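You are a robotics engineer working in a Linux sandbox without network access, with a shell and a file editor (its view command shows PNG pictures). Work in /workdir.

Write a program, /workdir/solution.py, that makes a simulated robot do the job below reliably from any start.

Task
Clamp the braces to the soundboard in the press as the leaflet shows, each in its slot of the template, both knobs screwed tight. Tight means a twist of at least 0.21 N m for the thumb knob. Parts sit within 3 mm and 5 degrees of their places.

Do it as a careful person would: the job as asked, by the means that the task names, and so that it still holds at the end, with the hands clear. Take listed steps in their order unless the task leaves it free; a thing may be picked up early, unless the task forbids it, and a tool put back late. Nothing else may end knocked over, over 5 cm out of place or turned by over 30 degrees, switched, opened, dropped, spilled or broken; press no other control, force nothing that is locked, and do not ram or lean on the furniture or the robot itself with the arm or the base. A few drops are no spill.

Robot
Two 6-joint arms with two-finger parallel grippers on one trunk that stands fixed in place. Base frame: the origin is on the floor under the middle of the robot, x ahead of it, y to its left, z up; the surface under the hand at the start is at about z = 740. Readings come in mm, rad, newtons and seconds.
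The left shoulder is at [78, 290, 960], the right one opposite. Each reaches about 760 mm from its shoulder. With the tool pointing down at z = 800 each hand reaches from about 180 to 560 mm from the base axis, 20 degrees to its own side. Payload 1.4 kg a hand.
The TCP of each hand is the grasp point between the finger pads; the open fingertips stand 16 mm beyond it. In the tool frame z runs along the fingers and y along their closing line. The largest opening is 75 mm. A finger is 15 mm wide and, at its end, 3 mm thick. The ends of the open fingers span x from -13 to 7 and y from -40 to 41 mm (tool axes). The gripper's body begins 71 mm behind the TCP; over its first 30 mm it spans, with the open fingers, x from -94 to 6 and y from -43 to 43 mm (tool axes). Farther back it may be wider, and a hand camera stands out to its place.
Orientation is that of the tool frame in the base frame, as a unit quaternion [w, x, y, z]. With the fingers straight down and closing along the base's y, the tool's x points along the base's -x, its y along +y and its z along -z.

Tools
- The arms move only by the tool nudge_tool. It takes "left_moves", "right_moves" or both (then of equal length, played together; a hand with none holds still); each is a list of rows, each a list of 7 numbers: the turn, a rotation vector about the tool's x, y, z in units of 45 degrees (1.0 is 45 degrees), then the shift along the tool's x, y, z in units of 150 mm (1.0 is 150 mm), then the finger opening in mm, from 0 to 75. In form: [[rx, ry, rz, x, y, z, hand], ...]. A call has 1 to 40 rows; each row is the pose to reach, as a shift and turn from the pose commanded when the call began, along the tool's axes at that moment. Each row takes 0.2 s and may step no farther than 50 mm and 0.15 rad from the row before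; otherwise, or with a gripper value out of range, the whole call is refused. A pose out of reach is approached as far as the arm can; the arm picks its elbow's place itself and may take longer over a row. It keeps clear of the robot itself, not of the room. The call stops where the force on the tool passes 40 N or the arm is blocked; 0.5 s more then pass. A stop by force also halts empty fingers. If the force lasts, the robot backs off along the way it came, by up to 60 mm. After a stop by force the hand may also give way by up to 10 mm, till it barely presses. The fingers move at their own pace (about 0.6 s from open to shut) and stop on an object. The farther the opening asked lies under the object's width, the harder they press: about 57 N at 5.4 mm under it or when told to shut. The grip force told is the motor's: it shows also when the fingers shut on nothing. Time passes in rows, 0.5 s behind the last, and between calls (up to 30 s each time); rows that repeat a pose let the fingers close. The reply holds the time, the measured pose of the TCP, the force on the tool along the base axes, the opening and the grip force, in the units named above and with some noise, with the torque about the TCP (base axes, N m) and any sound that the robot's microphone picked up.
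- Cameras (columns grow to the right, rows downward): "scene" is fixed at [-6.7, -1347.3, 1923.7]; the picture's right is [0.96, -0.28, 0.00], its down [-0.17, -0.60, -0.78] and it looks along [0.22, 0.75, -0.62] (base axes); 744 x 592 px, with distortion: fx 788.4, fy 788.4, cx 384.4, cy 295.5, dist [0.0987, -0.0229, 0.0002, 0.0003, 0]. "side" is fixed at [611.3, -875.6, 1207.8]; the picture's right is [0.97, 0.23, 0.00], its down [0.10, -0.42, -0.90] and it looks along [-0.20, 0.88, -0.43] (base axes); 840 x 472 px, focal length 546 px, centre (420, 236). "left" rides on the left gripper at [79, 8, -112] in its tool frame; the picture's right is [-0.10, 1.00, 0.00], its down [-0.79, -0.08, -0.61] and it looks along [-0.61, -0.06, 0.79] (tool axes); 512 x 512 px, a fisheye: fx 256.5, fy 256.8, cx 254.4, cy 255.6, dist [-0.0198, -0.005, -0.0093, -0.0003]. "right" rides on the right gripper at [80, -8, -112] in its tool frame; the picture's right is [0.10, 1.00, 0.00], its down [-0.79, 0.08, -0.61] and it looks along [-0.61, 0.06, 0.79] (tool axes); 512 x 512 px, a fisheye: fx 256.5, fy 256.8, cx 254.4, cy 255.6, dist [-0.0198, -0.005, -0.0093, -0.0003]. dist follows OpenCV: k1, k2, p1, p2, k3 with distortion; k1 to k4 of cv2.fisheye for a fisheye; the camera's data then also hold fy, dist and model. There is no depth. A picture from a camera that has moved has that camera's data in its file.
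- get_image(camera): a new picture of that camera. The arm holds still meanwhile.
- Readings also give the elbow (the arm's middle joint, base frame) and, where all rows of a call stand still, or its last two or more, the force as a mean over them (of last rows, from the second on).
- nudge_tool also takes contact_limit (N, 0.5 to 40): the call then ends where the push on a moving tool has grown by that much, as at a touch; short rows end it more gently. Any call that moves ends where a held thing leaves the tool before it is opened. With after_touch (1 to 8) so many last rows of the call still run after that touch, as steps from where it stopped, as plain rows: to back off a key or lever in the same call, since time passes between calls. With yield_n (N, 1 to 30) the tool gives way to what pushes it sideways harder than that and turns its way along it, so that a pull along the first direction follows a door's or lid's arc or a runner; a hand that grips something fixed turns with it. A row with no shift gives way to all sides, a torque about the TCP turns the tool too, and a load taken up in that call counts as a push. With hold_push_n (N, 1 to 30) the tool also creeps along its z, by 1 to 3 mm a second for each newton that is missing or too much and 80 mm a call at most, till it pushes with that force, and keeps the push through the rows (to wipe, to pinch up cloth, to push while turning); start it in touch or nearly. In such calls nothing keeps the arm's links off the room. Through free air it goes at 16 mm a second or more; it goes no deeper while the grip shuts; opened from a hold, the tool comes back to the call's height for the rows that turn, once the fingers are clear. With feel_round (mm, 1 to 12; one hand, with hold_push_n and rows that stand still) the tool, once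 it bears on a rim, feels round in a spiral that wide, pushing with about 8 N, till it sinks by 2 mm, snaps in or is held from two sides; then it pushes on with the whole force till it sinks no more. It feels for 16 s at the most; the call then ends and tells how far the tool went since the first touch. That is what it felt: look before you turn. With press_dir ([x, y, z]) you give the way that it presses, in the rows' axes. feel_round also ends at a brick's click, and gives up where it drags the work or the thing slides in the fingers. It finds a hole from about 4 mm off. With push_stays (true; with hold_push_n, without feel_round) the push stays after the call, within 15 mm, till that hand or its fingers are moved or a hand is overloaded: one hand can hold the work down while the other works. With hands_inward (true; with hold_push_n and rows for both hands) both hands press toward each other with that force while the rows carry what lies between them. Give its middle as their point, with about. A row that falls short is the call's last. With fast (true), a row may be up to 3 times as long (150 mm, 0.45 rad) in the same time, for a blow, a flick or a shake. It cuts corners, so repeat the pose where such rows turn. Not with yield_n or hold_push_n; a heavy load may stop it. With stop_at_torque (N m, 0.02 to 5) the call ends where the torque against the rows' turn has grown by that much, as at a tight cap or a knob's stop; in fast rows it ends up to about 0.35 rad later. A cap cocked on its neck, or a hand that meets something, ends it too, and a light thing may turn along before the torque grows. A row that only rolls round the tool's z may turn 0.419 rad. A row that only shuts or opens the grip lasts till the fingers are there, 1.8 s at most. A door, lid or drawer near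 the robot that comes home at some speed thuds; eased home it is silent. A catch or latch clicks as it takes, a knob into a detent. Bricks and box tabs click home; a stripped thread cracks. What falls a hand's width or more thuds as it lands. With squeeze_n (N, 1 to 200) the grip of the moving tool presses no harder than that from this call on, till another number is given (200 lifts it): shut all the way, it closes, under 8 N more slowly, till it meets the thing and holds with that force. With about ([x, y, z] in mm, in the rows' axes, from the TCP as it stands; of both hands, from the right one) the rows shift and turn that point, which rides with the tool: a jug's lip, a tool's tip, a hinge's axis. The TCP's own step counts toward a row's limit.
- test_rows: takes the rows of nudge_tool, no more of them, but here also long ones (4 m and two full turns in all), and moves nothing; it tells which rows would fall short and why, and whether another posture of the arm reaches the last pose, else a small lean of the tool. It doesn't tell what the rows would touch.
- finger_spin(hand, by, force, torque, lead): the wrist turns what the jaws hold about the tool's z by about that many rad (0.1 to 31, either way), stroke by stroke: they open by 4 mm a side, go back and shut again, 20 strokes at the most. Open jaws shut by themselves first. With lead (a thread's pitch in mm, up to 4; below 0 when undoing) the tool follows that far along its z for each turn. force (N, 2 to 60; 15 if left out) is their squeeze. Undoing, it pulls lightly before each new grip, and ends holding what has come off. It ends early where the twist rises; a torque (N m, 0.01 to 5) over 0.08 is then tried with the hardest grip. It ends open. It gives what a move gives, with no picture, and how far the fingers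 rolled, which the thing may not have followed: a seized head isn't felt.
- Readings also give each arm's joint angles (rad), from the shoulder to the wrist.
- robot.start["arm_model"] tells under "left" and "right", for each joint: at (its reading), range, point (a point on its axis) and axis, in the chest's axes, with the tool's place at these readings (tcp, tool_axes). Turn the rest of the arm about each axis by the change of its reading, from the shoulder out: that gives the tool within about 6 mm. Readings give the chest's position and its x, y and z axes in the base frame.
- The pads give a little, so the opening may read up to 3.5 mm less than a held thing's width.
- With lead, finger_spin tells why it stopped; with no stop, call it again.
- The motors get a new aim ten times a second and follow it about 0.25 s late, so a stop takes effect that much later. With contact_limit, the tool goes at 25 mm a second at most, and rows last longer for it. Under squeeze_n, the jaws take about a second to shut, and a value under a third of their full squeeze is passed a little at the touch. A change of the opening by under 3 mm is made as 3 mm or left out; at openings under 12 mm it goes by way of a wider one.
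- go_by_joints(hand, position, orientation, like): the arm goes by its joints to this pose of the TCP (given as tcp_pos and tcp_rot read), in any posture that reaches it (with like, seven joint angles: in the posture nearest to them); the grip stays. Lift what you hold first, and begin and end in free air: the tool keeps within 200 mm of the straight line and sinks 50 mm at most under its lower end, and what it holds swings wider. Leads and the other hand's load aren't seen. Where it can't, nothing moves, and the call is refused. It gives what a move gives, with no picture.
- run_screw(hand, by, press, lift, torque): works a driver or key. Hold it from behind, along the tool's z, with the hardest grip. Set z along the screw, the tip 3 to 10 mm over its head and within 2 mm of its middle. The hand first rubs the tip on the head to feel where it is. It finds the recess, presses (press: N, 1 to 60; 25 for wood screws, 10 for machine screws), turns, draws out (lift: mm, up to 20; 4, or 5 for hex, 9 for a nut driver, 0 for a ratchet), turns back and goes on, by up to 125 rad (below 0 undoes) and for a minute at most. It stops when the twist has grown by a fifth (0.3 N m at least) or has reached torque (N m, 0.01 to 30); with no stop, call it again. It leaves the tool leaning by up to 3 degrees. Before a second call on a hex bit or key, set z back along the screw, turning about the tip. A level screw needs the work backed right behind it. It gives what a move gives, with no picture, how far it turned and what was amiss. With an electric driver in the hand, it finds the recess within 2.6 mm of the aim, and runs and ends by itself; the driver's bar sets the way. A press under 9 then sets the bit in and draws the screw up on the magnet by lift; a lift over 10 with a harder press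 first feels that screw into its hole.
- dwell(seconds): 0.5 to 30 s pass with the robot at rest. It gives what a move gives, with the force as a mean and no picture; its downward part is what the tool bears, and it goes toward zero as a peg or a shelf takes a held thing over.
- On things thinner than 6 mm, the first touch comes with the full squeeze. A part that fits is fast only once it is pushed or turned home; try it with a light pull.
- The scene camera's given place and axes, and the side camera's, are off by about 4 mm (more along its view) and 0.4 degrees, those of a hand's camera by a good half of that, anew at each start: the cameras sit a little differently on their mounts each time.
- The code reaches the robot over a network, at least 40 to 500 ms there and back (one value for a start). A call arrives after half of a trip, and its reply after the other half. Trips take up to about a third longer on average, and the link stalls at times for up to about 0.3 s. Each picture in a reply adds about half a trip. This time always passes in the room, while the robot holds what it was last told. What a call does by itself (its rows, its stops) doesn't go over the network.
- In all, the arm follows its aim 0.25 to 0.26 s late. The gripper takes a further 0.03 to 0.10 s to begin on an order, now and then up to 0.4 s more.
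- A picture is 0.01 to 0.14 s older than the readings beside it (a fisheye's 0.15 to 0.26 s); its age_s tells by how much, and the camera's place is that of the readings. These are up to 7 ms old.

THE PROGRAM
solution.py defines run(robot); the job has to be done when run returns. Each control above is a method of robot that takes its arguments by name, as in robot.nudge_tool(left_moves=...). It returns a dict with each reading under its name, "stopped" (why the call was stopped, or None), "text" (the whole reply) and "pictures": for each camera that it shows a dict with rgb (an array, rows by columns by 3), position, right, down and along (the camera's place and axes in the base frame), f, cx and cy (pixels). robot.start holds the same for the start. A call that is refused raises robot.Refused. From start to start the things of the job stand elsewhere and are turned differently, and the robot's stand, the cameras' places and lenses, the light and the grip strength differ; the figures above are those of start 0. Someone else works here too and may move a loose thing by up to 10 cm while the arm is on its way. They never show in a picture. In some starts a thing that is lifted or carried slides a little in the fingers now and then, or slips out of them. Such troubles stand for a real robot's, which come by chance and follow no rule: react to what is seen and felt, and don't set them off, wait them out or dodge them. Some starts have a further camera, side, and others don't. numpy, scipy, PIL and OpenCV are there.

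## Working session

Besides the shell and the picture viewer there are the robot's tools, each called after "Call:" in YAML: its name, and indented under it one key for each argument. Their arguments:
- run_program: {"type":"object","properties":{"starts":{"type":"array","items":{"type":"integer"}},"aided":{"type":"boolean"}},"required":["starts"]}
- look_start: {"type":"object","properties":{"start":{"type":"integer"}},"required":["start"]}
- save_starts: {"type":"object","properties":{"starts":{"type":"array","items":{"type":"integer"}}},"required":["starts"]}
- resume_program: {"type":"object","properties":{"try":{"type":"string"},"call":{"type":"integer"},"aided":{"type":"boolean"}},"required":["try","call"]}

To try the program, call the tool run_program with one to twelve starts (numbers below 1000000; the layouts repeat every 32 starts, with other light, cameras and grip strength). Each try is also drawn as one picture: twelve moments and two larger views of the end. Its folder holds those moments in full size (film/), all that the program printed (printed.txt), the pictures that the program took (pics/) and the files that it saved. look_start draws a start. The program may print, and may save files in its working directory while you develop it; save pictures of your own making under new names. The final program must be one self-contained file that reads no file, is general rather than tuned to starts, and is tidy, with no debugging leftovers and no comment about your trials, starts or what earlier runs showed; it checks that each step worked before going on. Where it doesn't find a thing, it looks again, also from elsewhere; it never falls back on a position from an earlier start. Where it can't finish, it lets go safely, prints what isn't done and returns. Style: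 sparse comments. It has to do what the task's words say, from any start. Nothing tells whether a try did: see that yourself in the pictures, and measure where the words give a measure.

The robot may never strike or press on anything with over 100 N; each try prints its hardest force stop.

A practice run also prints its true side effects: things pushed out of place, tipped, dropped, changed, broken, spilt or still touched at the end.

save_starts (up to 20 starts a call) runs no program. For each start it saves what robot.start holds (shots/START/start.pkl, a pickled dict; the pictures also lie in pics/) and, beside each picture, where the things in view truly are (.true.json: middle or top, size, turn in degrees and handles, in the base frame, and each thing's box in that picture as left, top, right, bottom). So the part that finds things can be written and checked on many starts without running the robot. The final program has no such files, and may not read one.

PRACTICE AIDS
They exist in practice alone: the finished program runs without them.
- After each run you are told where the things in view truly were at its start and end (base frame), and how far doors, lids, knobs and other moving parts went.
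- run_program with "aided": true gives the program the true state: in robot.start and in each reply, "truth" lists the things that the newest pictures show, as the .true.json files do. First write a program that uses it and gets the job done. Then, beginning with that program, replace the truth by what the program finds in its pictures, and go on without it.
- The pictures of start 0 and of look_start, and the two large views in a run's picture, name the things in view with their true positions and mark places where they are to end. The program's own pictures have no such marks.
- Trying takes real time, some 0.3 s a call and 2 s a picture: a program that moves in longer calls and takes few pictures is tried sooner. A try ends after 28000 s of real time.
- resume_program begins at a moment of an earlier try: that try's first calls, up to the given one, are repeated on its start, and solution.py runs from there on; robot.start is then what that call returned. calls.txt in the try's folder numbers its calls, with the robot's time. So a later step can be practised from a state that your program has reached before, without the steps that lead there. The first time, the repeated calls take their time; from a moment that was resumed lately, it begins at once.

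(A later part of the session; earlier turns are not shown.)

View /workdir/v1.png

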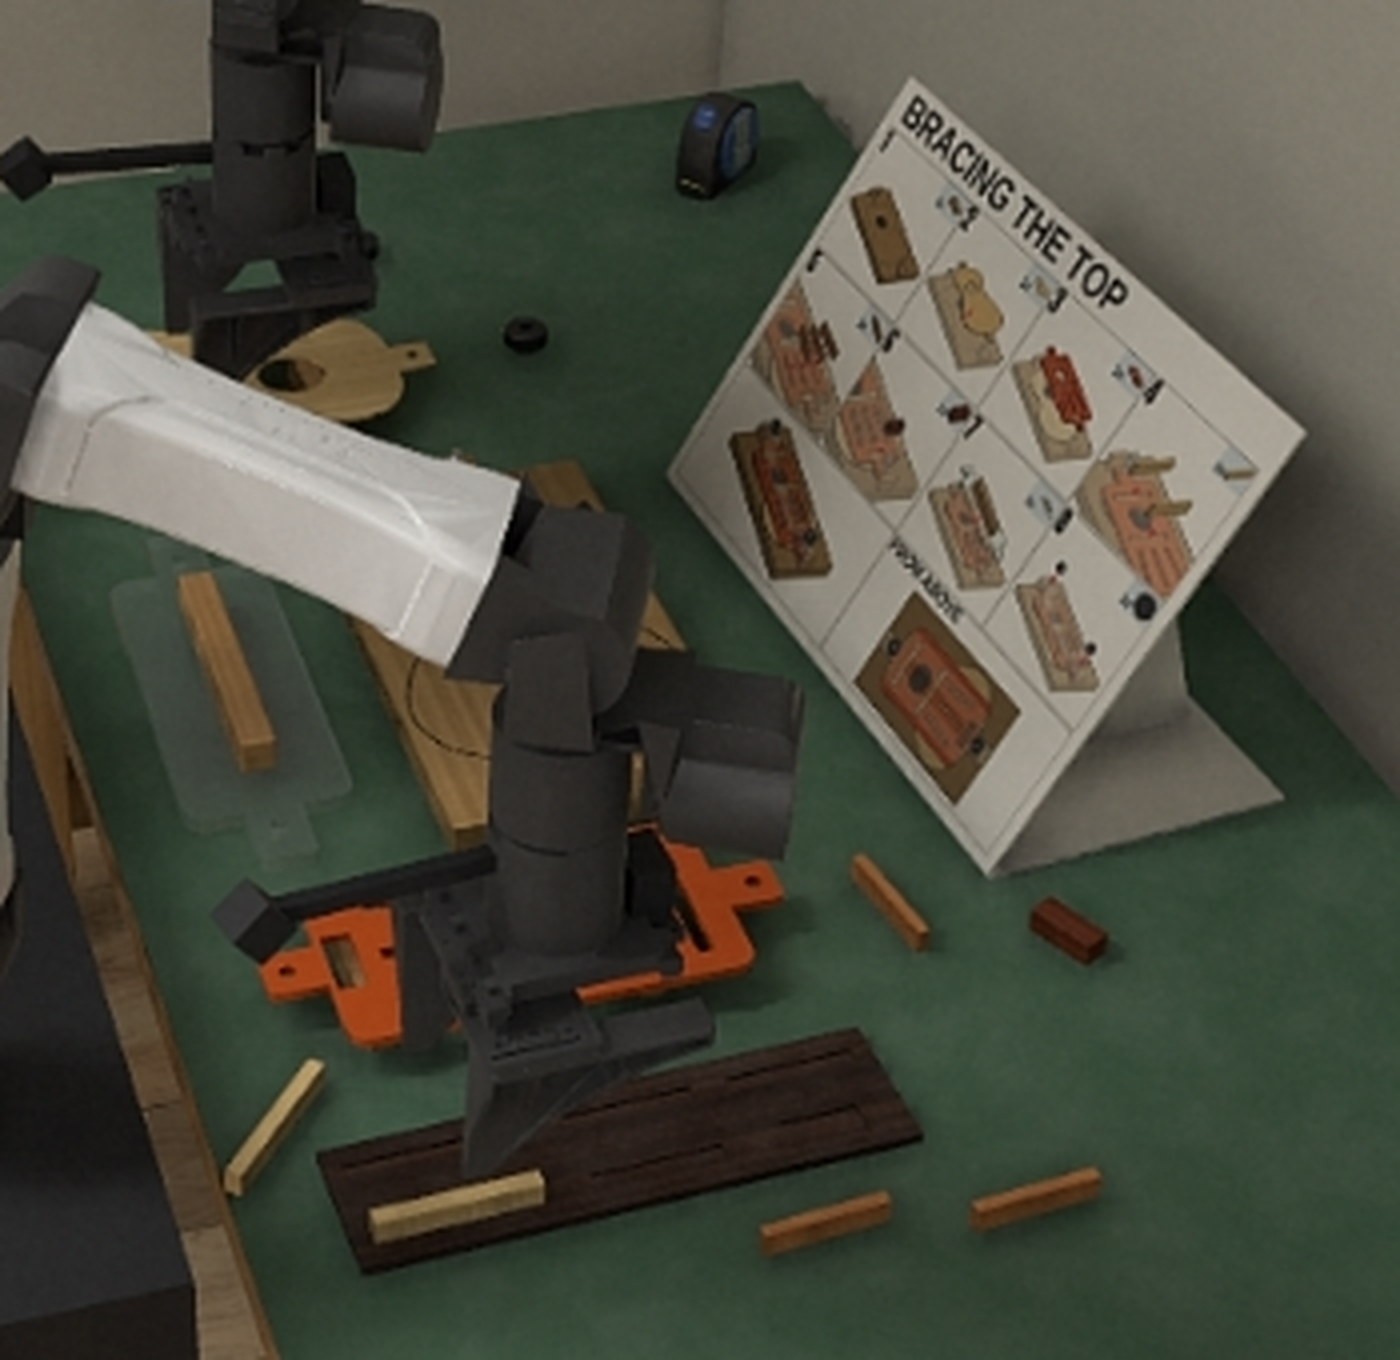

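View /workdir/v2.png

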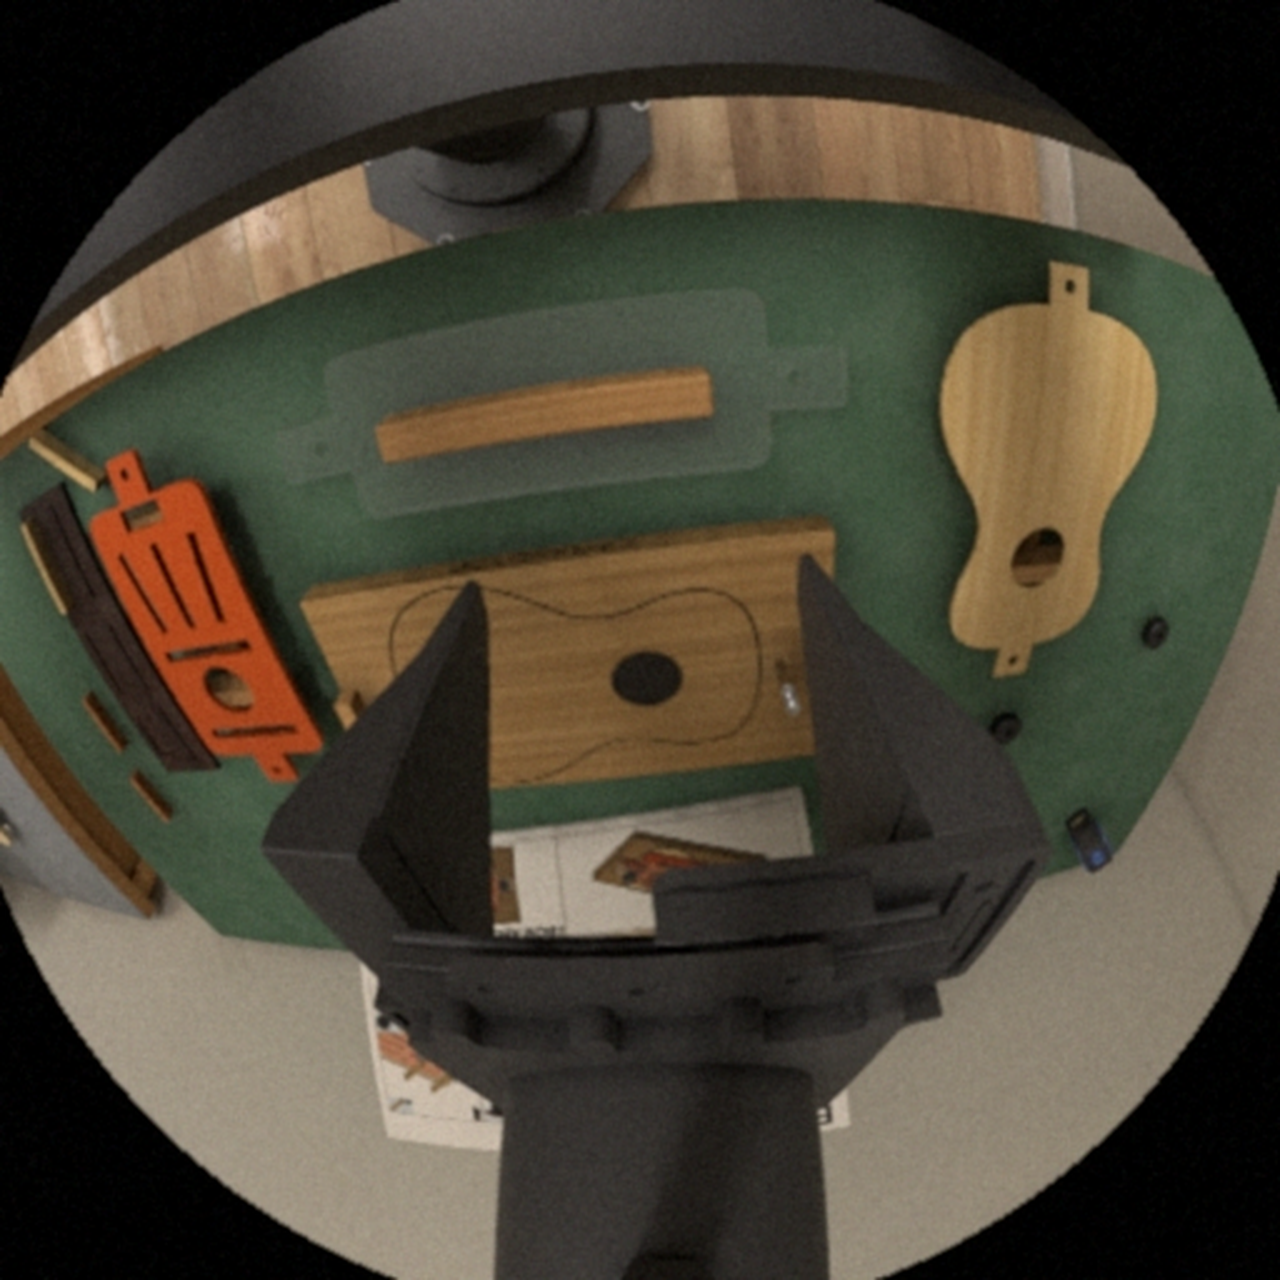

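View /workdir/v3.png

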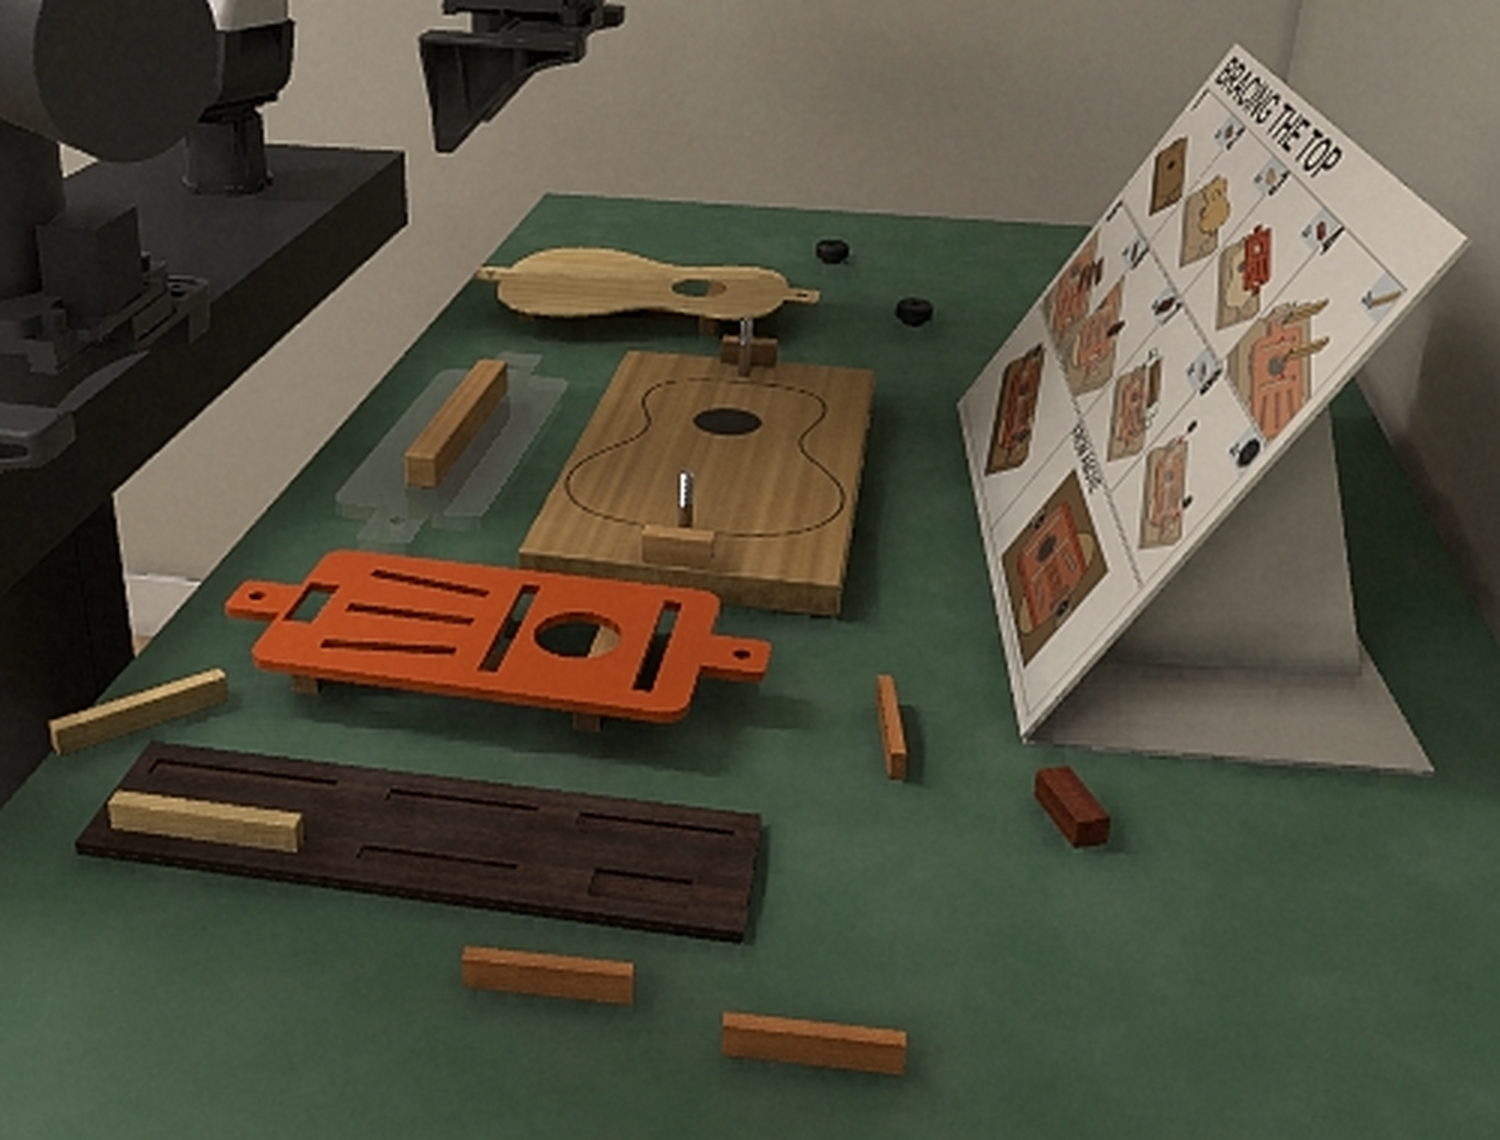

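```bash
cd /workdir; python3 - <<'E'
import pickle,json,numpy as np
np.set_printoptions(precision=2,suppress=True,linewidth=150)
from scipy.spatial.transform import Rotation as Ro
for s in [0,1,2,11,20]:
    d=pickle.load(open(f'shots/{s}/start.pkl','rb'))
    for h in ['left','right']:
        m=d['arm_model'][h]
        P=np.array(m['point']);A=np.array(m['axis']);q=np.array(m['at'])
        # bring to the zero pose
        idx=[0,1,3,4,5,6]
        P=P[idx];A=A[idx];q=q[idx]
        q0=np.array([0,0,np.pi/2,np.pi/2,np.pi/2,0])
        tcp=np.array(m['tcp']);T=np.array(m['tool_axes']).T
        for i in range(6):
            R=Ro.from_rotvec(A[i]/np.linalg.norm(A[i])*(q0[i]-q[i])).as_matrix()
            for j in range(i+1,6):
                P[j]=P[i]+R@(P[j]-P[i]);A[j]=R@A[j]
            tcp=P[i]+R@(tcp-P[i]);T=R@T
        print(s,h,P.ravel(),tcp)
        if s==0: print(A,T)
    print({c:(p['f'],p['cx'],p['cy'],p.get('dist'),p['position'],p['rgb'].shape) for c,p in d['pictures'].items()})
print([x for x in json.load(open('shots/2/pics/000_left.true.json'))['things']+json.load(open('shots/2/pics/000_side.true.json'))['things']+json.load(open('shots/2/pics/000_scene.true.json'))['things'] if 'leaf' in x['name']])
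E
```

```text
0 left [ 60.   300.   -40.9   80.   300.03   0.    80.   300.   263.96 325.01 299.96 323.97 364.5  299.96 249.98 325.02 300.01 214.66] [280.96 300.01  83.71]
[[ 0.  0. -1.]
 [ 0.  1.  0.]
 [ 0.  1. -0.]
 [ 0.  1. -0.]
 [ 1. -0. -0.]
 [ 0. -0.  1.]] [[-1.  0. -0.]
 [ 0.  1.  0.]
 [ 0.  0. -1.]]
0 right [  60.   -300.    -40.9    80.05 -299.98    0.     79.93 -299.98  264.02  325.   -299.92  324.09  364.46 -299.99  250.04  325.   -299.96  214.77] [ 281.   -299.99   83.71]
[[ 0.  0.  1.]
 [-0.  1.  0.]
 [-0.  1. -0.]
 [-0.  1.  0.]
 [-1. -0. -0.]
 [ 0.  0. -1.]] [[-1. -0.  0.]
 [-0.  1.  0.]
 [-0.  0. -1.]]
{'scene': (788.4, 384.4, 295.5, array([ 0.1 , -0.02,  0.  ,  0.  ,  0.  ]), array([   -6.7, -1347.3,  1923.7]), (592, 744, 3)), 'right': (256.5, 254.4, 255.6, array([-0.02, -0.01, -0.01, -0.  ]), array([ 197.9, -449.7, 1073.2]), (512, 512, 3)), 'left': (256.5, 254.4, 255.6, array([-0.02, -0.01, -0.01, -0.  ]), array([ 221.7,  153.1, 1074.3]), (512, 512, 3)), 'side': (545.7, 420.0, 236.0, None, array([ 611.3, -875.6, 1207.8]), (472, 840, 3))}
1 left [ 60.   300.   -40.9   80.03 299.99   0.    79.96 299.94 263.99 325.03 299.97 324.05 364.47 299.96 249.98 324.96 300.03 214.75] [280.99 300.04  83.7 ]
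1 right [  60.   -300.    -40.9    80.02 -300.      0.     80.01 -299.94  264.02  324.99 -300.01  324.03  364.49 -300.05  250.06  324.96 -299.98  214.73] [ 281.01 -300.01   83.73]
{'scene': (613.4, 384.4, 295.5, array([ 0.1 , -0.02,  0.  ,  0.  ,  0.  ]), array([ 552.9, -921.7, 1406.1]), (592, 744, 3)), 'right': (256.5, 254.4, 255.6, array([-0.02, -0.01, -0.01, -0.  ]), array([ 165.5, -485.7, 1130.8]), (512, 512, 3)), 'left': (256.5, 254.4, 255.6, array([-0.02, -0.01, -0.01, -0.  ]), array([ 244.7,   93.9, 1074.4]), (512, 512, 3)), 'side': (648.4, 420.0, 236.0, None, array([ -60.1, -890.6, 1095.1]), (472, 840, 3))}
2 left [ 60.   300.   -40.9   80.   299.97   0.    80.01 299.96 263.99 325.   299.96 324.   364.51 300.03 250.01 324.99 299.95 214.7 ] [281.05 299.95  83.74]
2 right [  60.   -300.    -40.9    79.96 -299.96    0.     79.95 -299.96  263.98  324.96 -300.    324.06  364.45 -300.02  250.05  325.02 -300.04  214.75] [ 280.96 -299.96   83.73]
{'scene': (581.1, 384.4, 295.5, array([ 0.1 , -0.02,  0.  ,  0.  ,  0.  ]), array([ 696.8, -797.3, 1500.1]), (592, 744, 3)), 'right': (256.5, 254.4, 255.6, array([-0.02, -0.01, -0.01, -0.  ]), array([ 167.1, -486.1, 1110.3]), (512, 512, 3)), 'left': (256.5, 254.4, 255.6, array([-0.02, -0.01, -0.01, -0.  ]), array([ 238.6,  101.7, 1075.7]), (512, 512, 3)), 'side': (648.4, 420.0, 236.0, None, array([-279.3, -732.1, 1269. ]), (472, 840, 3))}
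11 left [ 60.   300.   -40.9   79.96 299.97   0.    79.93 299.98 264.   324.97 299.93 324.06 364.46 299.94 249.99 325.04 300.   214.75] [281.   300.02  83.76]
11 right [  60.   -300.    -40.9    80.02 -300.01   -0.     79.99 -299.93  264.01  324.98 -300.05  324.02  364.5  -300.04  250.    324.95 -300.01  214.72] [ 280.94 -299.99   83.75]
{'scene': (529.3, 384.4, 295.5, array([ 0.1 , -0.02,  0.  ,  0.  ,  0.  ]), array([ 640.4, -778.9, 1543.1]), (592, 744, 3)), 'right': (256.5, 254.4, 255.6, array([-0.02, -0.01, -0.01, -0.  ]), array([ 181.8, -472.2, 1119.8]), (512, 512, 3)), 'left': (256.5, 254.4, 255.6, array([-0.02, -0.01, -0.01, -0.  ]), array([ 222.5,  149.8, 1106.8]), (512, 512, 3)), 'side': (648.4, 420.0, 236.0, None, array([-599.9, -647.2, 1365.1]), (472, 840, 3))}
20 left [ 60.   300.   -40.9   80.02 299.93   0.    80.02 299.98 264.01 325.01 299.98 323.97 364.48 299.98 249.96 325.02 299.95 214.66] [281.   300.04  83.67]
20 right [  60.   -300.    -40.9    80.02 -299.95    0.     80.   -299.96  263.99  324.98 -299.98  323.98  364.47 -300.01  249.99  325.   -300.04  214.68] [ 281.05 -299.97   83.69]
{'scene': (547.1, 384.4, 295.5, array([ 0.1 , -0.02,  0.  ,  0.  ,  0.  ]), array([ 798.2, -645.7, 1660.2]), (592, 744, 3)), 'right': (256.5, 254.4, 255.6, array([-0.02, -0.01, -0.01, -0.  ]), array([ 280.5, -326.8, 1073.8]), (512, 512, 3)), 'left': (256.5, 254.4, 255.6, array([-0.02, -0.01, -0.01, -0.  ]), array([ 188.7,   46. , 1075.7]), (512, 512, 3)), 'side': (648.4, 420.0, 236.0, None, array([  156.8, -1378.4,  1319.1]), (472, 840, 3))}
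[{'name': 'leaflet', 'centre': [736.0, -19.0, 873.0], 'size': [420.0, 193.0, 265.0], 'yaw': -99.0, 'tilt': 0, 'foot_top_z': [740.0, 1005.0], 'box': [87, 309, 314, 461]}, {'name': 'leaflet', 'centre': [736.0, -19.0, 873.0], 'size': [420.0, 193.0, 265.0], 'yaw': -99.0, 'tilt': 0, 'foot_top_z': [740.0, 1005.0], 'box': [395, 52, 606, 250]}, {'name': 'leaflet', 'centre': [736.0, -19.0, 873.0], 'size': [420.0, 193.0, 265.0], 'yaw': -99.0, 'tilt': 0, 'foot_top_z': [740.0, 1005.0], 'box': [473, 121, 699, 421]}]
```

```bash
mkdir -p /workdir/dev; cd /workdir; cat > dev/kin.py <<'E'
import numpy as np
from scipy.spatial.transform import Rotation as Ro

BASE = {'left': np.array([60., 300., 960.]), 'right': np.array([60., -300., 960.])}
L1, L2, L3 = 264.0, float(np.hypot(245, 60)), 74.0
ELB = float(np.arctan2(60, 245))
TOOL = np.array([44.0, 0.0, 166.3])
QMIN = np.array([-2.583, -1.536, 0.035, -1.536, 0.035, -2.059])
QMAX = np.array([3.019, 2.059, 3.054, 1.536, 3.107, 2.059])
DOWN = np.diag([-1., 1., -1.])


def rot(v):
    return Ro.from_rotvec(np.array(v, float)).as_matrix()


def rvec(R):
    return Ro.from_matrix(R).as_rotvec()


def rx(a):
    c, s = np.cos(a), np.sin(a)
    return np.array([[1, 0, 0], [0, c, -s], [0, s, c]])


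def ry(a):
    c, s = np.cos(a), np.sin(a)
    return np.array([[c, 0, s], [0, 1, 0], [-s, 0, c]])


def rz(a):
    c, s = np.cos(a), np.sin(a)
    return np.array([[c, -s, 0], [s, c, 0], [0, 0, 1]])


def pose(R=None, p=(0, 0, 0)):
    T = np.eye(4)
    if R is not None:
        T[:3, :3] = R
    T[:3, 3] = p
    return T


def inv(T):
    return pose(T[:3, :3].T, -T[:3, :3].T @ T[:3, 3])


def chain(hand, q):
    """Tool pose, joint points and joint axes for six joint angles."""
    s = -1 if hand == 'left' else 1
    R = rz(s * q[0])
    p0 = BASE[hand]
    p1 = p0 + R @ [20, 0, 0]
    y = R[:, 1]
    R = R @ ry(q[1])
    p2 = p1 + R @ [0, 0, L1]
    R = R @ ry(q[2] - np.pi / 2)
    p3 = p2 + R @ [245, 0, 60]
    R = R @ ry(q[3] - np.pi / 2)
    p4 = p3 + R @ [0, 0, -L3]
    a4 = -s * R[:, 0]
    R = R @ rx(-s * (q[4] - np.pi / 2))
    a5 = -s * R[:, 2]
    R = R @ rz(-s * q[5]) @ DOWN
    return pose(R, p4 + R @ TOOL), np.array([p0, p1, p2, p3, p4, p4]), np.array([[0, 0, s], y, y, y, a4, a5])


def ik(hand, T):
    """Joint angles for a tool pose and the spare stretch of the arm in mm."""
    s = -1 if hand == 'left' else 1
    w = T[:3, 3] - T[:3, :3] @ TOOL - BASE[hand]
    a = np.arctan2(w[1], w[0])
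    M = rz(-a) @ T[:3, :3] @ DOWN
    pitch = np.arctan2(M[0, 2], M[2, 2])
    roll = -np.arcsin(np.clip(M[1, 2], -1, 1))
    spin = np.arctan2(M[1, 0], M[1, 1])
    u = np.hypot(w[0], w[1]) - 20 + L3 * np.sin(pitch)
    v = w[2] + L3 * np.cos(pitch)
    d = np.hypot(u, v)
    bend = np.arccos(np.clip((d * d - L1 * L1 - L2 * L2) / (2 * L1 * L2), -1, 1))
    q1 = np.arctan2(u, v) - np.arctan2(L2 * np.sin(bend), L1 + L2 * np.cos(bend))
    q2 = bend + ELB
    q = np.array([s * a, q1, q2, pitch + np.pi - q1 - q2, np.pi / 2 - s * roll, -s * spin])
    return q, L1 + L2 - d
E
python3 - <<'E'
import sys; sys.path.insert(0,'dev')
from kin import *
import pickle
np.set_printoptions(precision=3,suppress=True,linewidth=150)
for s in [0,5,9]:
    d=pickle.load(open(f'shots/{s}/start.pkl','rb'))
    for h in ['left','right']:
        m=d['arm_model'][h]
        q=np.array(m['at'])[[0,1,3,4,5,6]]
        T,P,A=chain(h,q)
        print(T[:3,3],m['tcp'],np.abs(T[:3,:3]-np.array(m['tool_axes']).T).max(), np.abs(A-np.array(m['axis'])[[0,1,3,4,5,6]]).max(),ik(h,T)[0]-q, d[h+'_tcp_pos'],np.array(d[h+'_joint angles'])[[0,1,3,4,5,6]]-q)
rng=np.random.default_rng(0)
for i in range(5):
    q=np.array([0,.5,1.2,.5,1.57,0])+rng.uniform(-.7,.7,6)
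    for h in BASE: print(ik(h,chain(h,q)[0])[0]-q)
E
```

```text
[300.044 144.295 961.896] [300.0, 144.3, 1.9] 0.00011139652000898004 0.00011139652000898004 [ 0. -0. -0.  0.  0.  0.] [300.1, 144.3, 961.8] [-0.     0.001 -0.001 -0.     0.001 -0.   ]
[ 275.759 -442.389  959.905] [275.8, -442.4, -0.1] 0.00022260336012206589 0.000177084239276714 [-0. -0.  0.  0.  0. -0.] [275.8, -442.4, 959.9] [-0.001  0.001  0.     0.001  0.001 -0.   ]
[309.34  119.576 962.261] [309.4, 119.6, 2.2] 6.134514561020182e-05 0.00010796715851058014 [-0.  0.  0.  0.  0. -0.] [309.3, 119.5, 962.2] [ 0.     0.     0.001 -0.001 -0.    -0.001]
[ 246.595 -480.542  959.374] [246.6, -480.5, -0.6] 0.00017611105873746764 0.00017611105873746764 [ 0. -0.  0. -0.  0.  0.] [246.4, -480.6, 959.5] [0.001 0.    0.001 0.    0.001 0.001]
[284.501 425.089 959.978] [284.5, 425.1, 0.0] 0.00010003175663147144 0.00011503309842009202 [-0. -0. -0.  0.  0.  0.] [284.5, 425.0, 960.0] [-0.001  0.001 -0.001  0.001  0.     0.001]
[ 283.911 -564.222  964.596] [283.9, -564.2, 4.6] 9.121842917618819e-05 9.181779994238415e-05 [-0.  0. -0.  0.  0. -0.] [283.7, -564.3, 964.6] [-0.    -0.001 -0.001  0.001  0.001  0.   ]
[-0. -0.  0. -0.  0.  0.]
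[-0. -0.  0. -0.  0.  0.]
[-0. -0.  0. -0.  0.  0.]
[-0. -0.  0. -0.  0.  0.]
[ 0.  0. -0.  0.  0. -0.]
[ 0.  0. -0.  0.  0. -0.]
[ 0.  0. -0.  0.  0.  0.]
[ 0.  0. -0.  0.  0.  0.]
[ 0.  0.  0. -0.  0.  0.]
[ 0.  0.  0. -0.  0.  0.]
```

```bash
cd /workdir; cat > dev/explore_base.py <<'E'
import pickle
np.set_printoptions(precision=2, suppress=True, linewidth=170)


def quat_R(q):
    return Ro.from_quat([q[1], q[2], q[3], q[0]]).as_matrix()


def tool_R(yaw=0.0, tilt=0.0, toward=0.0):
    """Fingers down, turned by yaw, then leaning out by tilt toward a bearing (degrees)."""
    y, t, b = np.radians([yaw, tilt, toward])
    return rot(np.array([np.sin(b), -np.cos(b), 0]) * t) @ rz(y) @ DOWN


class Rig:
    def __init__(s, robot):
        s.r = robot
        s.last = robot.start
        s.cmd = {h: s.read(h) for h in BASE}
        s.w = {h: 75.0 for h in BASE}
        s.log = []

    def read(s, h):
        return pose(quat_R(s.last[h + '_tcp_rot']), s.last[h + '_tcp_pos'])

    def q(s, h):
        return np.array(s.last[h + '_joint angles'])[[0, 1, 3, 4, 5, 6]]

    def note(s, tag, res):
        s.last = {**s.last, **res}
        s.log.append((tag, {k: v for k, v in res.items()}, {h: s.cmd[h].copy() for h in BASE}))

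    def path(s, h, Ts, w=None, **kw):
        if w is not None:
            s.w[h] = w
        C = s.cmd[h]
        rows = []
        for T in Ts:
            D = inv(C) @ T
            rows.append([*(rvec(D[:3, :3]) / (np.pi / 4)), *(D[:3, 3] / 150), s.w[h]])
        res = s.r.nudge_tool(**{h + '_moves': [[float(v) for v in r] for r in rows]}, **kw)
        s.cmd[h] = Ts[-1]
        s.note('move', res)
        if res['stopped']:
            print('STOP', res['stopped'])
        return res

    def go(s, h, T, w=None, step=40, hold=0, **kw):
        C = s.cmd[h]
        v = rvec(T[:3, :3] @ C[:3, :3].T)
        n = int(max(1, np.ceil(np.linalg.norm(T[:3, 3] - C[:3, 3]) / step), np.ceil(np.linalg.norm(v) / .13)))
        Ts = [pose(rot(v * k / n) @ C[:3, :3], C[:3, 3] + (T[:3, 3] - C[:3, 3]) * k / n) for k in range(1, n + 1)]
        return s.path(h, Ts + [T] * hold, w, **kw)

    def snap(s, cam, tag=''):
        res = s.r.get_image(camera=cam)
        s.note('pic:' + cam + ':' + tag, res)
        return res['pictures'][cam]

    def show(s, h):
        R = s.read(h)
        C = s.cmd[h]
        print(h, 'cmd', C[:3, 3], 'err', R[:3, 3] - C[:3, 3], np.degrees(rvec(R[:3, :3] @ C[:3, :3].T)), 'dq', np.degrees(s.q(h) - ik(h, C)[0]), 'F', s.last[h + '_force'], 't', s.last['t'])

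    def save(s):
        pickle.dump(s.log, open('log.pkl', 'wb'))
E
cat > dev/ex1.py <<'E'


def run(robot):
    g = Rig(robot)
    print([a for a in dir(robot) if not a.startswith('_')])
    try:
        h = 'left'
        first = True
        for p, yaw, tilt, tw in [((520, 60, 1000), 0, 50, 0), ((600, 100, 960), 0, 55, -8), ((600, 0, 960), 0, 55, -8), ((590, -100, 960), 0, 55, -8),
                                 ((560, -100, 900), 0, 50, -8), ((560, 0, 900), 0, 50, -8), ((560, 100, 900), 0, 50, -8),
                                 ((480, 40, 950), 0, 0, 0), ((490, 140, 860), 0, 0, 0), ((490, 140, 830), 0, 0, 0), ((490, 40, 860), 0, 10, -30), ((480, -60, 850), 0, 20, -40),
                                 ((440, 60, 950), 0, -20, 0), ((330, 40, 950), 0, -20, 0), ((330, 140, 850), 0, -10, 0),
                                 ((340, 320, 950), 0, -20, 0), ((400, 320, 850), 0, -20, 0), ((540, 395, 830), 0, 0, 0), ((540, 395, 790), 0, 0, 0)]:
            T = pose(tool_R(yaw, tilt, tw), p)
            print('ik', ik(h, T))
            res = g.go(h, T)
            if first:
                print(res['text'], res.keys(), list(res['pictures']))
            g.show(h)
            pic = g.snap(h)
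            if first:
                print(g.log[-1][1]['text'], g.log[-1][1].keys())
            first = False
        g.go(h, pose(tool_R(), (300, 400, 960)))
        h = 'right'
        for p, yaw, tilt, tw in [((400, -220, 950), 0, -20, 0), ((400, -220, 860), 0, -20, 0), ((480, -220, 820), 0, -10, 0), ((330, -220, 820), 0, -10, 0), ((420, -350, 900), 0, -20, 0), ((422, -455, 800), 15, 0, 0)]:
            T = pose(tool_R(yaw, tilt, tw), p)
            print('ik', ik(h, T))
            g.go(h, T)
            g.show(h)
            g.snap(h)
        g.go(h, pose(tool_R(), (250, -480, 960)))
        g.snap('scene'); g.snap('side')
    finally:
        g.save()
E
cat dev/kin.py dev/explore_base.py dev/ex1.py > solution.py
```

```text
(no output)
```

Call:
run_program:
  starts: [2]
  aided: true

```text
start 2: the program ran to its end; ended at 48 s after 54 calls; force stops 0; side effects: none; picture: runs/003_start2/film.png
truly, at the start (base frame, mm): spruce soundboard middle [343.0, 318.0, 765.0], turned 178.0 degrees; orange template middle [410.0, -219.0, 767.0], turned 180.0 degrees; cross brace middle [622.0, -290.0, 748.0], turned 20.0 degrees; cross brace middle [237.0, -64.0, 748.0], turned 93.0 degrees; tail block middle [284.0, -465.0, 748.0], turned 162.0 degrees; fan brace middle [498.0, -524.0, 748.0], turned -139.0 degrees; fan brace middle [422.0, -455.0, 748.0], turned -165.0 degrees; fan brace middle [483.0, -299.0, 748.0], turned -177.0 degrees; clear caul middle [319.0, 37.0, 757.0], turned -87.0 degrees; thumb knob middle [578.0, 394.0, 748.0], turned -170.0 degrees; thumb knob middle [471.0, 542.0, 748.0], turned 97.0 degrees; press base middle [485.0, 40.0, 774.0], turned -90.0 degrees; soundboard rest middle [328.0, 319.0,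 752.0], turned -92.0 degrees; brace holder middle [404.0, -352.0, 743.0], turned -90.0 degrees; template rest middle [395.0, -218.0, 752.0], turned -90.0 degrees; leaflet middle [736.0, -19.0, 873.0], turned -99.0 degrees
truly, at the end (base frame, mm): spruce soundboard middle [351.0, 321.0, 765.0], turned 176.0 degrees; orange template middle [410.0, -219.0, 767.0], turned 180.0 degrees; cross brace middle [622.0, -290.0, 748.0], turned 20.0 degrees; cross brace middle [237.0, -64.0, 748.0], turned 93.0 degrees; tail block middle [284.0, -465.0, 748.0], turned 162.0 degrees; fan brace middle [498.0, -524.0, 748.0], turned -139.0 degrees; fan brace middle [422.0, -455.0, 748.0], turned -165.0 degrees; fan brace middle [483.0, -299.0, 748.0], turned -177.0 degrees; clear caul middle [319.0, 37.0, 757.0], turned -87.0 degrees; thumb knob middle [547.0, 384.0, 748.0], turned -122.0 degrees; thumb knob middle [471.0, 542.0, 748.0], turned 97.0 degrees; soundboard rest middle [328.0, 319.0, 752.0], turned -92.0 degrees; brace holder middle [404.0, -352.0, 743.0], turned -90.0 degrees; press base middle [485.0, 40.0, 774.0], turned -90.0 degrees; template rest middle [395.0, -218.0, 752.0], turned -90.0 degrees
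]), np.float64(128.04575618060136))
left cmd [330. 140. 850.] err [ 65.  -47.9 -65.5] [ -8.53 -18.37   1.67] dq [  2.16   4.72   6.01 -31.18   0.51   3.75] F [-2.7, -4.7, 15.4] t 25.3
ik (array([-0.05,  0.53,  1.39,  1.57,  1.59, -0.05]), np.float64(82.89396922919815))
left cmd [340. 320. 950.] err [  44.8  -19.5 -126.3] [ -5.12 -22.73   2.19] dq [  0.33  -3.04  27.69 -47.24  -6.41   1.53] F [-0.5, 0.1, -1.6] t 27.4
ik (array([-0.05,  0.87,  1.22,  1.4 ,  1.59, -0.04]), np.float64(60.98106077470271))
left cmd [400. 320. 850.] err [ 86.9 -23.8 -78.5] [ -5.51 -25.03   0.03] dq [  1.24   0.94   9.55 -35.48  -6.5    0.34] F [-3.4, 0.8, 0.4] t 29.0
ik (array([-0.18,  1.36,  0.24,  1.54,  1.57, -0.18]), np.float64(-8.036116084268656))
left cmd [540. 395. 830.] err [ 83.6 -24.5 -23.2] [ -5.32 -25.08   1.16] dq [  1.05 -12.94  31.85 -43.01  -8.7    4.09] F [-7.8, -1.2, 0.0] t 31.0
ik (array([-0.18,  1.43,  0.24,  1.47,  1.57, -0.18]), np.float64(-1.1007440096818755))
left cmd [540. 395. 790.] err [104.5 -24.3 -14.8] [ -5.2  -26.13   0.69] dq [  1.4   -7.71  20.16 -37.75  -8.81   4.09] F [-9.0, -1.4, 1.7] t 32.2
ik (array([0.18, 0.86, 0.84, 1.79, 1.51, 0.17]), np.float64(23.058479293799223))
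right cmd [ 400. -220.  950.] err [-49.  -83.2  12.3] [-0.14 -7.03  1.19] dq [-10.52 -23.16  32.07 -15.58   4.05 -11.05] F [-4.0, -0.3, -1.7] t 36.6
ik (array([0.18, 0.89, 1.15, 1.45, 1.51, 0.17]), np.float64(52.37831015494908))
right cmd [ 400. -220.  860.] err [-42.1 -82.6  21.6] [-0.26 -5.86  0.51] dq [-10.52 -18.74  24.34 -11.19   4.05 -10.31] F [0.2, -0.5, 1.6] t 38.2
ik (array([0.16, 1.14, 0.75, 1.42, 1.54, 0.16]), np.float64(16.881459419688326))
right cmd [ 480. -220.  820.] err [-40.2 -82.9  27.2] [-0.3  -5.87  0.49] dq [ -9.4  -22.75  34.25 -17.23   2.01  -9.67] F [-5.1, -0.4, 0.5] t 39.8
ik (array([0.23, 0.53, 1.86, 0.92, 1.53, 0.23]), np.float64(160.93729641876445))
right cmd [ 330. -220.  820.] err [-42.1 -82.6   6. ] [-0.3  -3.58  0.49] dq [-13.44 -13.26  17.06  -7.11   2.68 -13.77] F [1.5, 0.0, -0.8] t 41.5
ik (array([-0.11,  0.94,  0.88,  1.66,  1.61, -0.1 ]), np.float64(26.3294730842847))
right cmd [ 420. -350.  900.] err [-34.4 -80.3  15.4] [-0.94 -9.79 -1.35] dq [-11.76 -16.71  21.67 -15.26   1.5  -10.53] F [-3.5, 0.9, -0.9] t 43.5
ik (array([-0.34,  0.76,  1.5 ,  0.88,  1.57, -0.6 ]), np.float64(99.19822589912434))
right cmd [ 422. -455.  800.] err [-37.1 -81.2  27.4] [-0.71 -5.18 -2.47] dq [-12.83  -6.43   3.71  -1.96  -2.11 -10.37] F [0.4, 0.0, 0.8] t 45.3
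```

```bash
cd /workdir; ls runs/003_start2 runs/003_start2/pics | head -80; cut -c1-330 runs/003_start2/printed.txt | head -90; head -20 runs/003_start2/calls.txt | cut -c1-200
```

```text
runs/003_start2:
calls.txt
film
film.png
log.pkl
pics
printed.txt
solution.py

runs/003_start2/pics:
000_left.json
000_left.png
000_right.json
000_right.png
000_scene.json
000_scene.png
000_side.json
000_side.png
002_left.json
002_left.png
004_left.json
004_left.png
007_left.json
007_left.png
009_left.json
009_left.png
011_left.json
011_left.png
013_left.json
013_left.png
016_left.json
016_left.png
018_left.json
018_left.png
020_left.json
020_left.png
023_left.json
023_left.png
025_left.json
025_left.png
027_left.json
027_left.png
030_left.json
030_left.png
032_left.json
032_left.png
034_left.json
034_left.png
037_left.json
037_left.png
039_left.json
039_left.png
041_left.json
041_left.png
043_left.json
043_left.png
047_right.json
047_right.png
050_right.json
050_right.png
052_right.json
052_right.png
054_right.json
054_right.png
057_right.json
057_right.png
059_right.json
059_right.png
061_scene.json
061_scene.png
062_side.json
062_side.png
['Refused', 'start']
ik (array([0.59, 0.43, 1.41, 0.52, 2.01, 0.4 ]), np.float64(86.27108220719515))
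t: 2.1
left_tcp_pos: [513.5, 56.3, 1010.1]
left_tcp_rot: [0.421, -0.004, 0.907, -0.013]
left_force: [-0.4, 0.3, 2.2]
left_ft_torque: [-0.05, 0.06, 0.01]
left_width: 75.0
left_gripper_force: 0.0
left_joint angles: [0.593, 0.403, 0.0, 1.407, 0.546, 1.993, 0.424]
left_elbow: [161.8, 230.9, 1203.1]
right_tcp_pos: [245.9, -479.8, 997.5]
right_tcp_rot: [-0.005, 0.006, 1.0, -0.003]
right_force: [0.1, 0.2, -0.3]
right_ft_torque: [0.06, 0.0, 0.01]
right_width: 75.0
right_gripper_force: 0.2
right_joint angles: [-0.66, 0.082, 0.0, 1.674, 1.391, 1.58, -0.649]
right_elbow: [93.1, -325.1, 1223.1]
left joints allow a turn about the tool's z of: [2.443, -1.571]
chest position: [-0.1, 0.1, 959.7]
chest axes: [[1.0, 0.0, 0.0], [0.0, 1.0, 0.0], [0.0, 0.0, 1.0]] dict_keys(['stopped', 'text', 't', 'left_tcp_pos', 'left_tcp_rot', 'left_force', 'left_ft_torque', 'left_width', 'left_gripper_force', 'left_joint angles', 'left_elbow', 'right_tcp_pos', 'right_tcp_rot', 'right_force', 'right_ft_torque', 'right_width', 'right_grippe
left cmd [ 520.   60. 1000.] err [-6.5 -3.7 10.1] [-1.54  0.2  -0.21] dq [ 0.35 -1.33 -0.37  1.47 -0.91  1.15] F [-0.4, 0.3, 2.2] t 2.1
taken dict_keys(['stopped', 'text', 'taken', 'truth', 'pictures'])
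ik (array([0.39, 0.55, 1.46, 0.19, 1.78, 0.29]), np.float64(92.42597704495148))
left cmd [600. 100. 960.] err [-6.1  6.3  4. ] [0.49 0.79 1.87] dq [ 0.07 -1.29  0.4   2.03  1.64  1.03] F [-1.4, 2.5, 0.1] t 3.7
ik (array([0.57, 0.76, 1.11, 0.36, 1.92, 0.4 ]), np.float64(47.52675882510988))
left cmd [600.   0. 960.] err [-1.2 -3.8 12.4] [-1.03 -1.53 -1.71] dq [ 0.   -1.84  1.59 -1.99 -1.36 -1.01] F [-5.9, 2.5, -2.4] t 5.2
ik (array([0.73, 1.22, 0.24, 0.81, 2.05, 0.51]), np.float64(-4.746334875092998))
left cmd [ 590. -100.  960.] err [ 2.8 -4.5 21.1] [-2.81 -2.97 -1.75] dq [-0.15 -3.81  5.15 -5.87 -1.62 -1.34] F [-2.4, 1.7, -0.2] t 6.7
ik (array([0.76, 1.06, 0.74, 0.57, 2.03, 0.57]), np.float64(16.14627213640432))
left cmd [ 560. -100.  900.] err [ -6.3  19.1 -35.8] [ 4.33  3.67 -0.13] dq [-0.85  0.81  4.02  0.3  -0.24 -1.3 ] F [6.7, -5.4, -0.8] t 8.0
ik (array([0.61, 0.72, 1.37, 0.24, 1.92, 0.45]), np.float64(79.71987748421424))
left cmd [560.   0. 900.] err [ -1.4  11.  -14.1] [0.93 1.41 1.22] dq [-0.75  0.51  1.39 -0.03  0.35  0.4 ] F [5.2, -3.7, -0.2] t 9.7
ik (array([0.42, 0.53, 1.69, 0.07, 1.78, 0.32]), np.float64(128.97747987095914))
left cmd [560. 100. 900.] err [ -3.   11.5 -13.6] [0.74 1.8  1.62] dq [-0.79  0.82  0.94  0.43  0.63  0.56] F [5.2, -0.6, -0.1] t 11.3
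ik (array([0.51, 1.15, 0.24, 1.75, 1.57, 0.51]), np.float64(-45.0611150344821))
left cmd [480.  40. 950.] err [32.  20.  -5.2] [ -3.11 -16.68  -0.12] dq [ -1.88  -5.9    7.95 -18.36   4.82  -2.74] F [-4.1, 1.6, -1.6] t 13.4
ik (array([0.33, 1.04, 0.74, 1.36, 1.57, 0.33]), np.float64(15.891033820276391))
left cmd [490. 140. 860.] err [ 34.5  22.9 -24.5] [ -0.69 -10.67   1.15] dq [ -2.84  -6.1   16.22 -20.41   2.3   -1.98] F [6.9, -2.1, 0.2] t 15.2
ik (array([0.33, 1.05, 0.85, 1.25, 1.57, 0.33]), np.float64(23.461056224069978))
left cmd [490. 140. 830.] err [46.3 19.3  2.4] [ -1.72 -13.55   0.92] dq [ -2.95  -6.44  10.85 -17.85   2.07  -2.38] F [0.9, -0.4, 2.7] t 16.4
ik (array([0.5 , 1.03, 0.75, 1.18, 1.57, 0.5 ]), np.float64(16.915647609586983))
left cmd [490.  40. 860.] err [ 33.2  19.3 -19.4] [ -1.56 -10.88  -1.6 ] dq [ -2.49  -7.28  18.81 -21.97   2.42  -4.8 ] F [6.0, -2.5, -0.1] t 17.9
ik (array([0.66, 1.06, 0.75, 0.98, 1.56, 0.66]), np.float64(16.61247615612126))
left cmd [480. -60. 850.] err [33.7 18.5 -0.3] [ -1.91 -12.26  -1.43] dq [ -2.04  -9.2   19.76 -21.73   3.71  -5.62] F [-4.0, 2.7, 0.8] t 19.6
ik (array([0.47, 1.21, 0.24, 2.  , 1.42, 0.44]), np.float64(-58.25186354482173))
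left cmd [440.  60. 950.] err [ 70.4 -32.  -38.3] [-10.03 -32.37   1.41] dq [  1.25  -4.54   6.52 -35.68   5.8    2.77] F [-3.5, 2.9, -1.5] t 21.8
ik (array([0.61, 0.87, 0.82, 1.75, 1.37, 0.59]), np.float64(21.22632164518967))
left cmd [330.  40. 950.] err [  35.3  -11.2 -101.2] [ -3.93 -19.88  -1.06] dq [  1.56  -9.    32.55 -42.1    8.3    1.61] F [3.4, -3.0, -1.2] t 23.4
ik (array([0.44, 0.56, 1.68, 1.06, 1.5 , 0.43]), np.float64(128.04575618060136))
left cmd [330. 140. 850.] err [ 65.  -47.9 -65.5] [ -8.53 -18.37   1.67] dq [  2.16   4.72   6.01 -31.18   0.51   3.75] F [-2.7, -4.7, 15.4] t 25.3
ik (array([-0.05,  0.53,  1.39,  1.57,  1.59, -0.05]), np.float64(82.89396922919815))
left cmd [340. 320. 950.] err [  44.8  -19.5 -126.3] [ -5.12 -22.73   2.19] dq [  0.33  -3.04  27.69 -47.24  -6.41   1.53] F [-0.5, 0.1, -1.6] t 27.4
ik (array([-0.05,  0.87,  1.22,  1.4 ,  1.59, -0.04]), np.float64(60.98106077470271))
left cmd [400. 320. 850.] err [ 86.9 -23.8 -78.5] [ -5.51 -25.03   0.03] dq [  1.24   0.94   9.55 -35.48  -6.5    0.34] F [-3.4, 0.8, 0.4] t 29.0
ik (array([-0.18,  1.36,  0.24,  1.54,  1.57, -0.18]), np.float64(-8.036116084268656))
left cmd [540. 395. 830.] err [ 83.6 -24.5 -23.2] [ -5.32 -25.08   1.16] dq [  1.05 -12.94  31.85 -43.01  -8.7    4.09] F [-7.8, -1.2, 0.0] t 31.0
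ik (array([-0.18,  1.43,  0.24,  1.47,  1.57, -0.18]), np.float64(-1.1007440096818755))
left cmd [540. 395. 790.] err [104.5 -24.3 -14.8] [ -5.2  -26.13   0.69] dq [  1.4   -7.71  20.16 -37.75  -8.81   4.09] F [-9.0, -1.4, 1.7] t 32.2
ik (array([0.18, 0.86, 0.84, 1.79, 1.51, 0.17]), np.float64(23.058479293799223))
right cmd [ 400. -220.  950.] err [-49.  -83.2  12.3] [-0.14 -7.03  1.19] dq [-10.52 -23.16  32.07 -15.58   4.05 -11.05] F [-4.0, -0.3, -1.7] t 36.6
ik (array([0.18, 0.89, 1.15, 1.45, 1.51, 0.17]), np.float64(52.37831015494908))
right cmd [ 400. -220.  860.] err [-42.1 -82.6  21.6] [-0.26 -5.86  0.51] dq [-10.52 -18.74  24.34 -11.19   4.05 -10.31] F [0.2, -0.5, 1.6] t 38.2
ik (array([0.16, 1.14, 0.75, 1.42, 1.54, 0.16]), np.float64(16.881459419688326))
right cmd [ 480. -220.  820.] err [-40.2 -82.9  27.2] [-0.3  -5.87  0.49] dq [ -9.4  -22.75  34.25 -17.23   2.01  -9.67] F [-5.1, -0.4, 0.5] t 39.8
ik (array([0.23, 0.53, 1.86, 0.92, 1.53, 0.23]), np.float64(160.93729641876445))
right cmd [ 330. -220.  820.] err [-42.1 -82.6   6. ] [-0.3  -3.58  0.49] dq [-13.44 -13.26  17.06  -7.11   2.68 -13.77] F [1.5, 0.0, -0.8] t 41.5
ik (array([-0.11,  0.94,  0.88,  1.66,  1.61, -0.1 ]), np.float64(26.3294730842847))
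right cmd [ 420. -350.  900.] err [-34.4 -80.3  15.4] [-0.94 -9.79 -1.35] dq [-11.76 -16.71  21.67 -15.26   1.5  -10.53] F [-3.5, 0.9, -0.9] t 43.5
ik (array([-0.34,  0.76,  1.5 ,  0.88,  1.57, -0.6 ]), np.float64(99.19822589912434))
right cmd [ 422. -455.  800.] err [-37.1 -81.2  27.4] [-0.71 -5.18 -2.47] dq [-12.83  -6.43   3.71  -1.96  -2.11 -10.37] F [0.4, 0.0, 0.8] t 45.3
1 2.1 s nudge_tool
2 2.3 s get_image
3 3.7 s nudge_tool
4 3.8 s get_image
5 5.2 s nudge_tool
6 5.3 s get_image
7 6.7 s nudge_tool
8 6.9 s get_image
9 8.0 s nudge_tool
10 8.2 s get_image
11 9.7 s nudge_tool
12 9.8 s get_image
13 11.3 s nudge_tool
14 11.5 s get_image
15 13.4 s nudge_tool
16 13.6 s get_image
17 15.2 s nudge_tool
18 15.4 s get_image
19 16.4 s nudge_tool
20 16.5 s get_image
```

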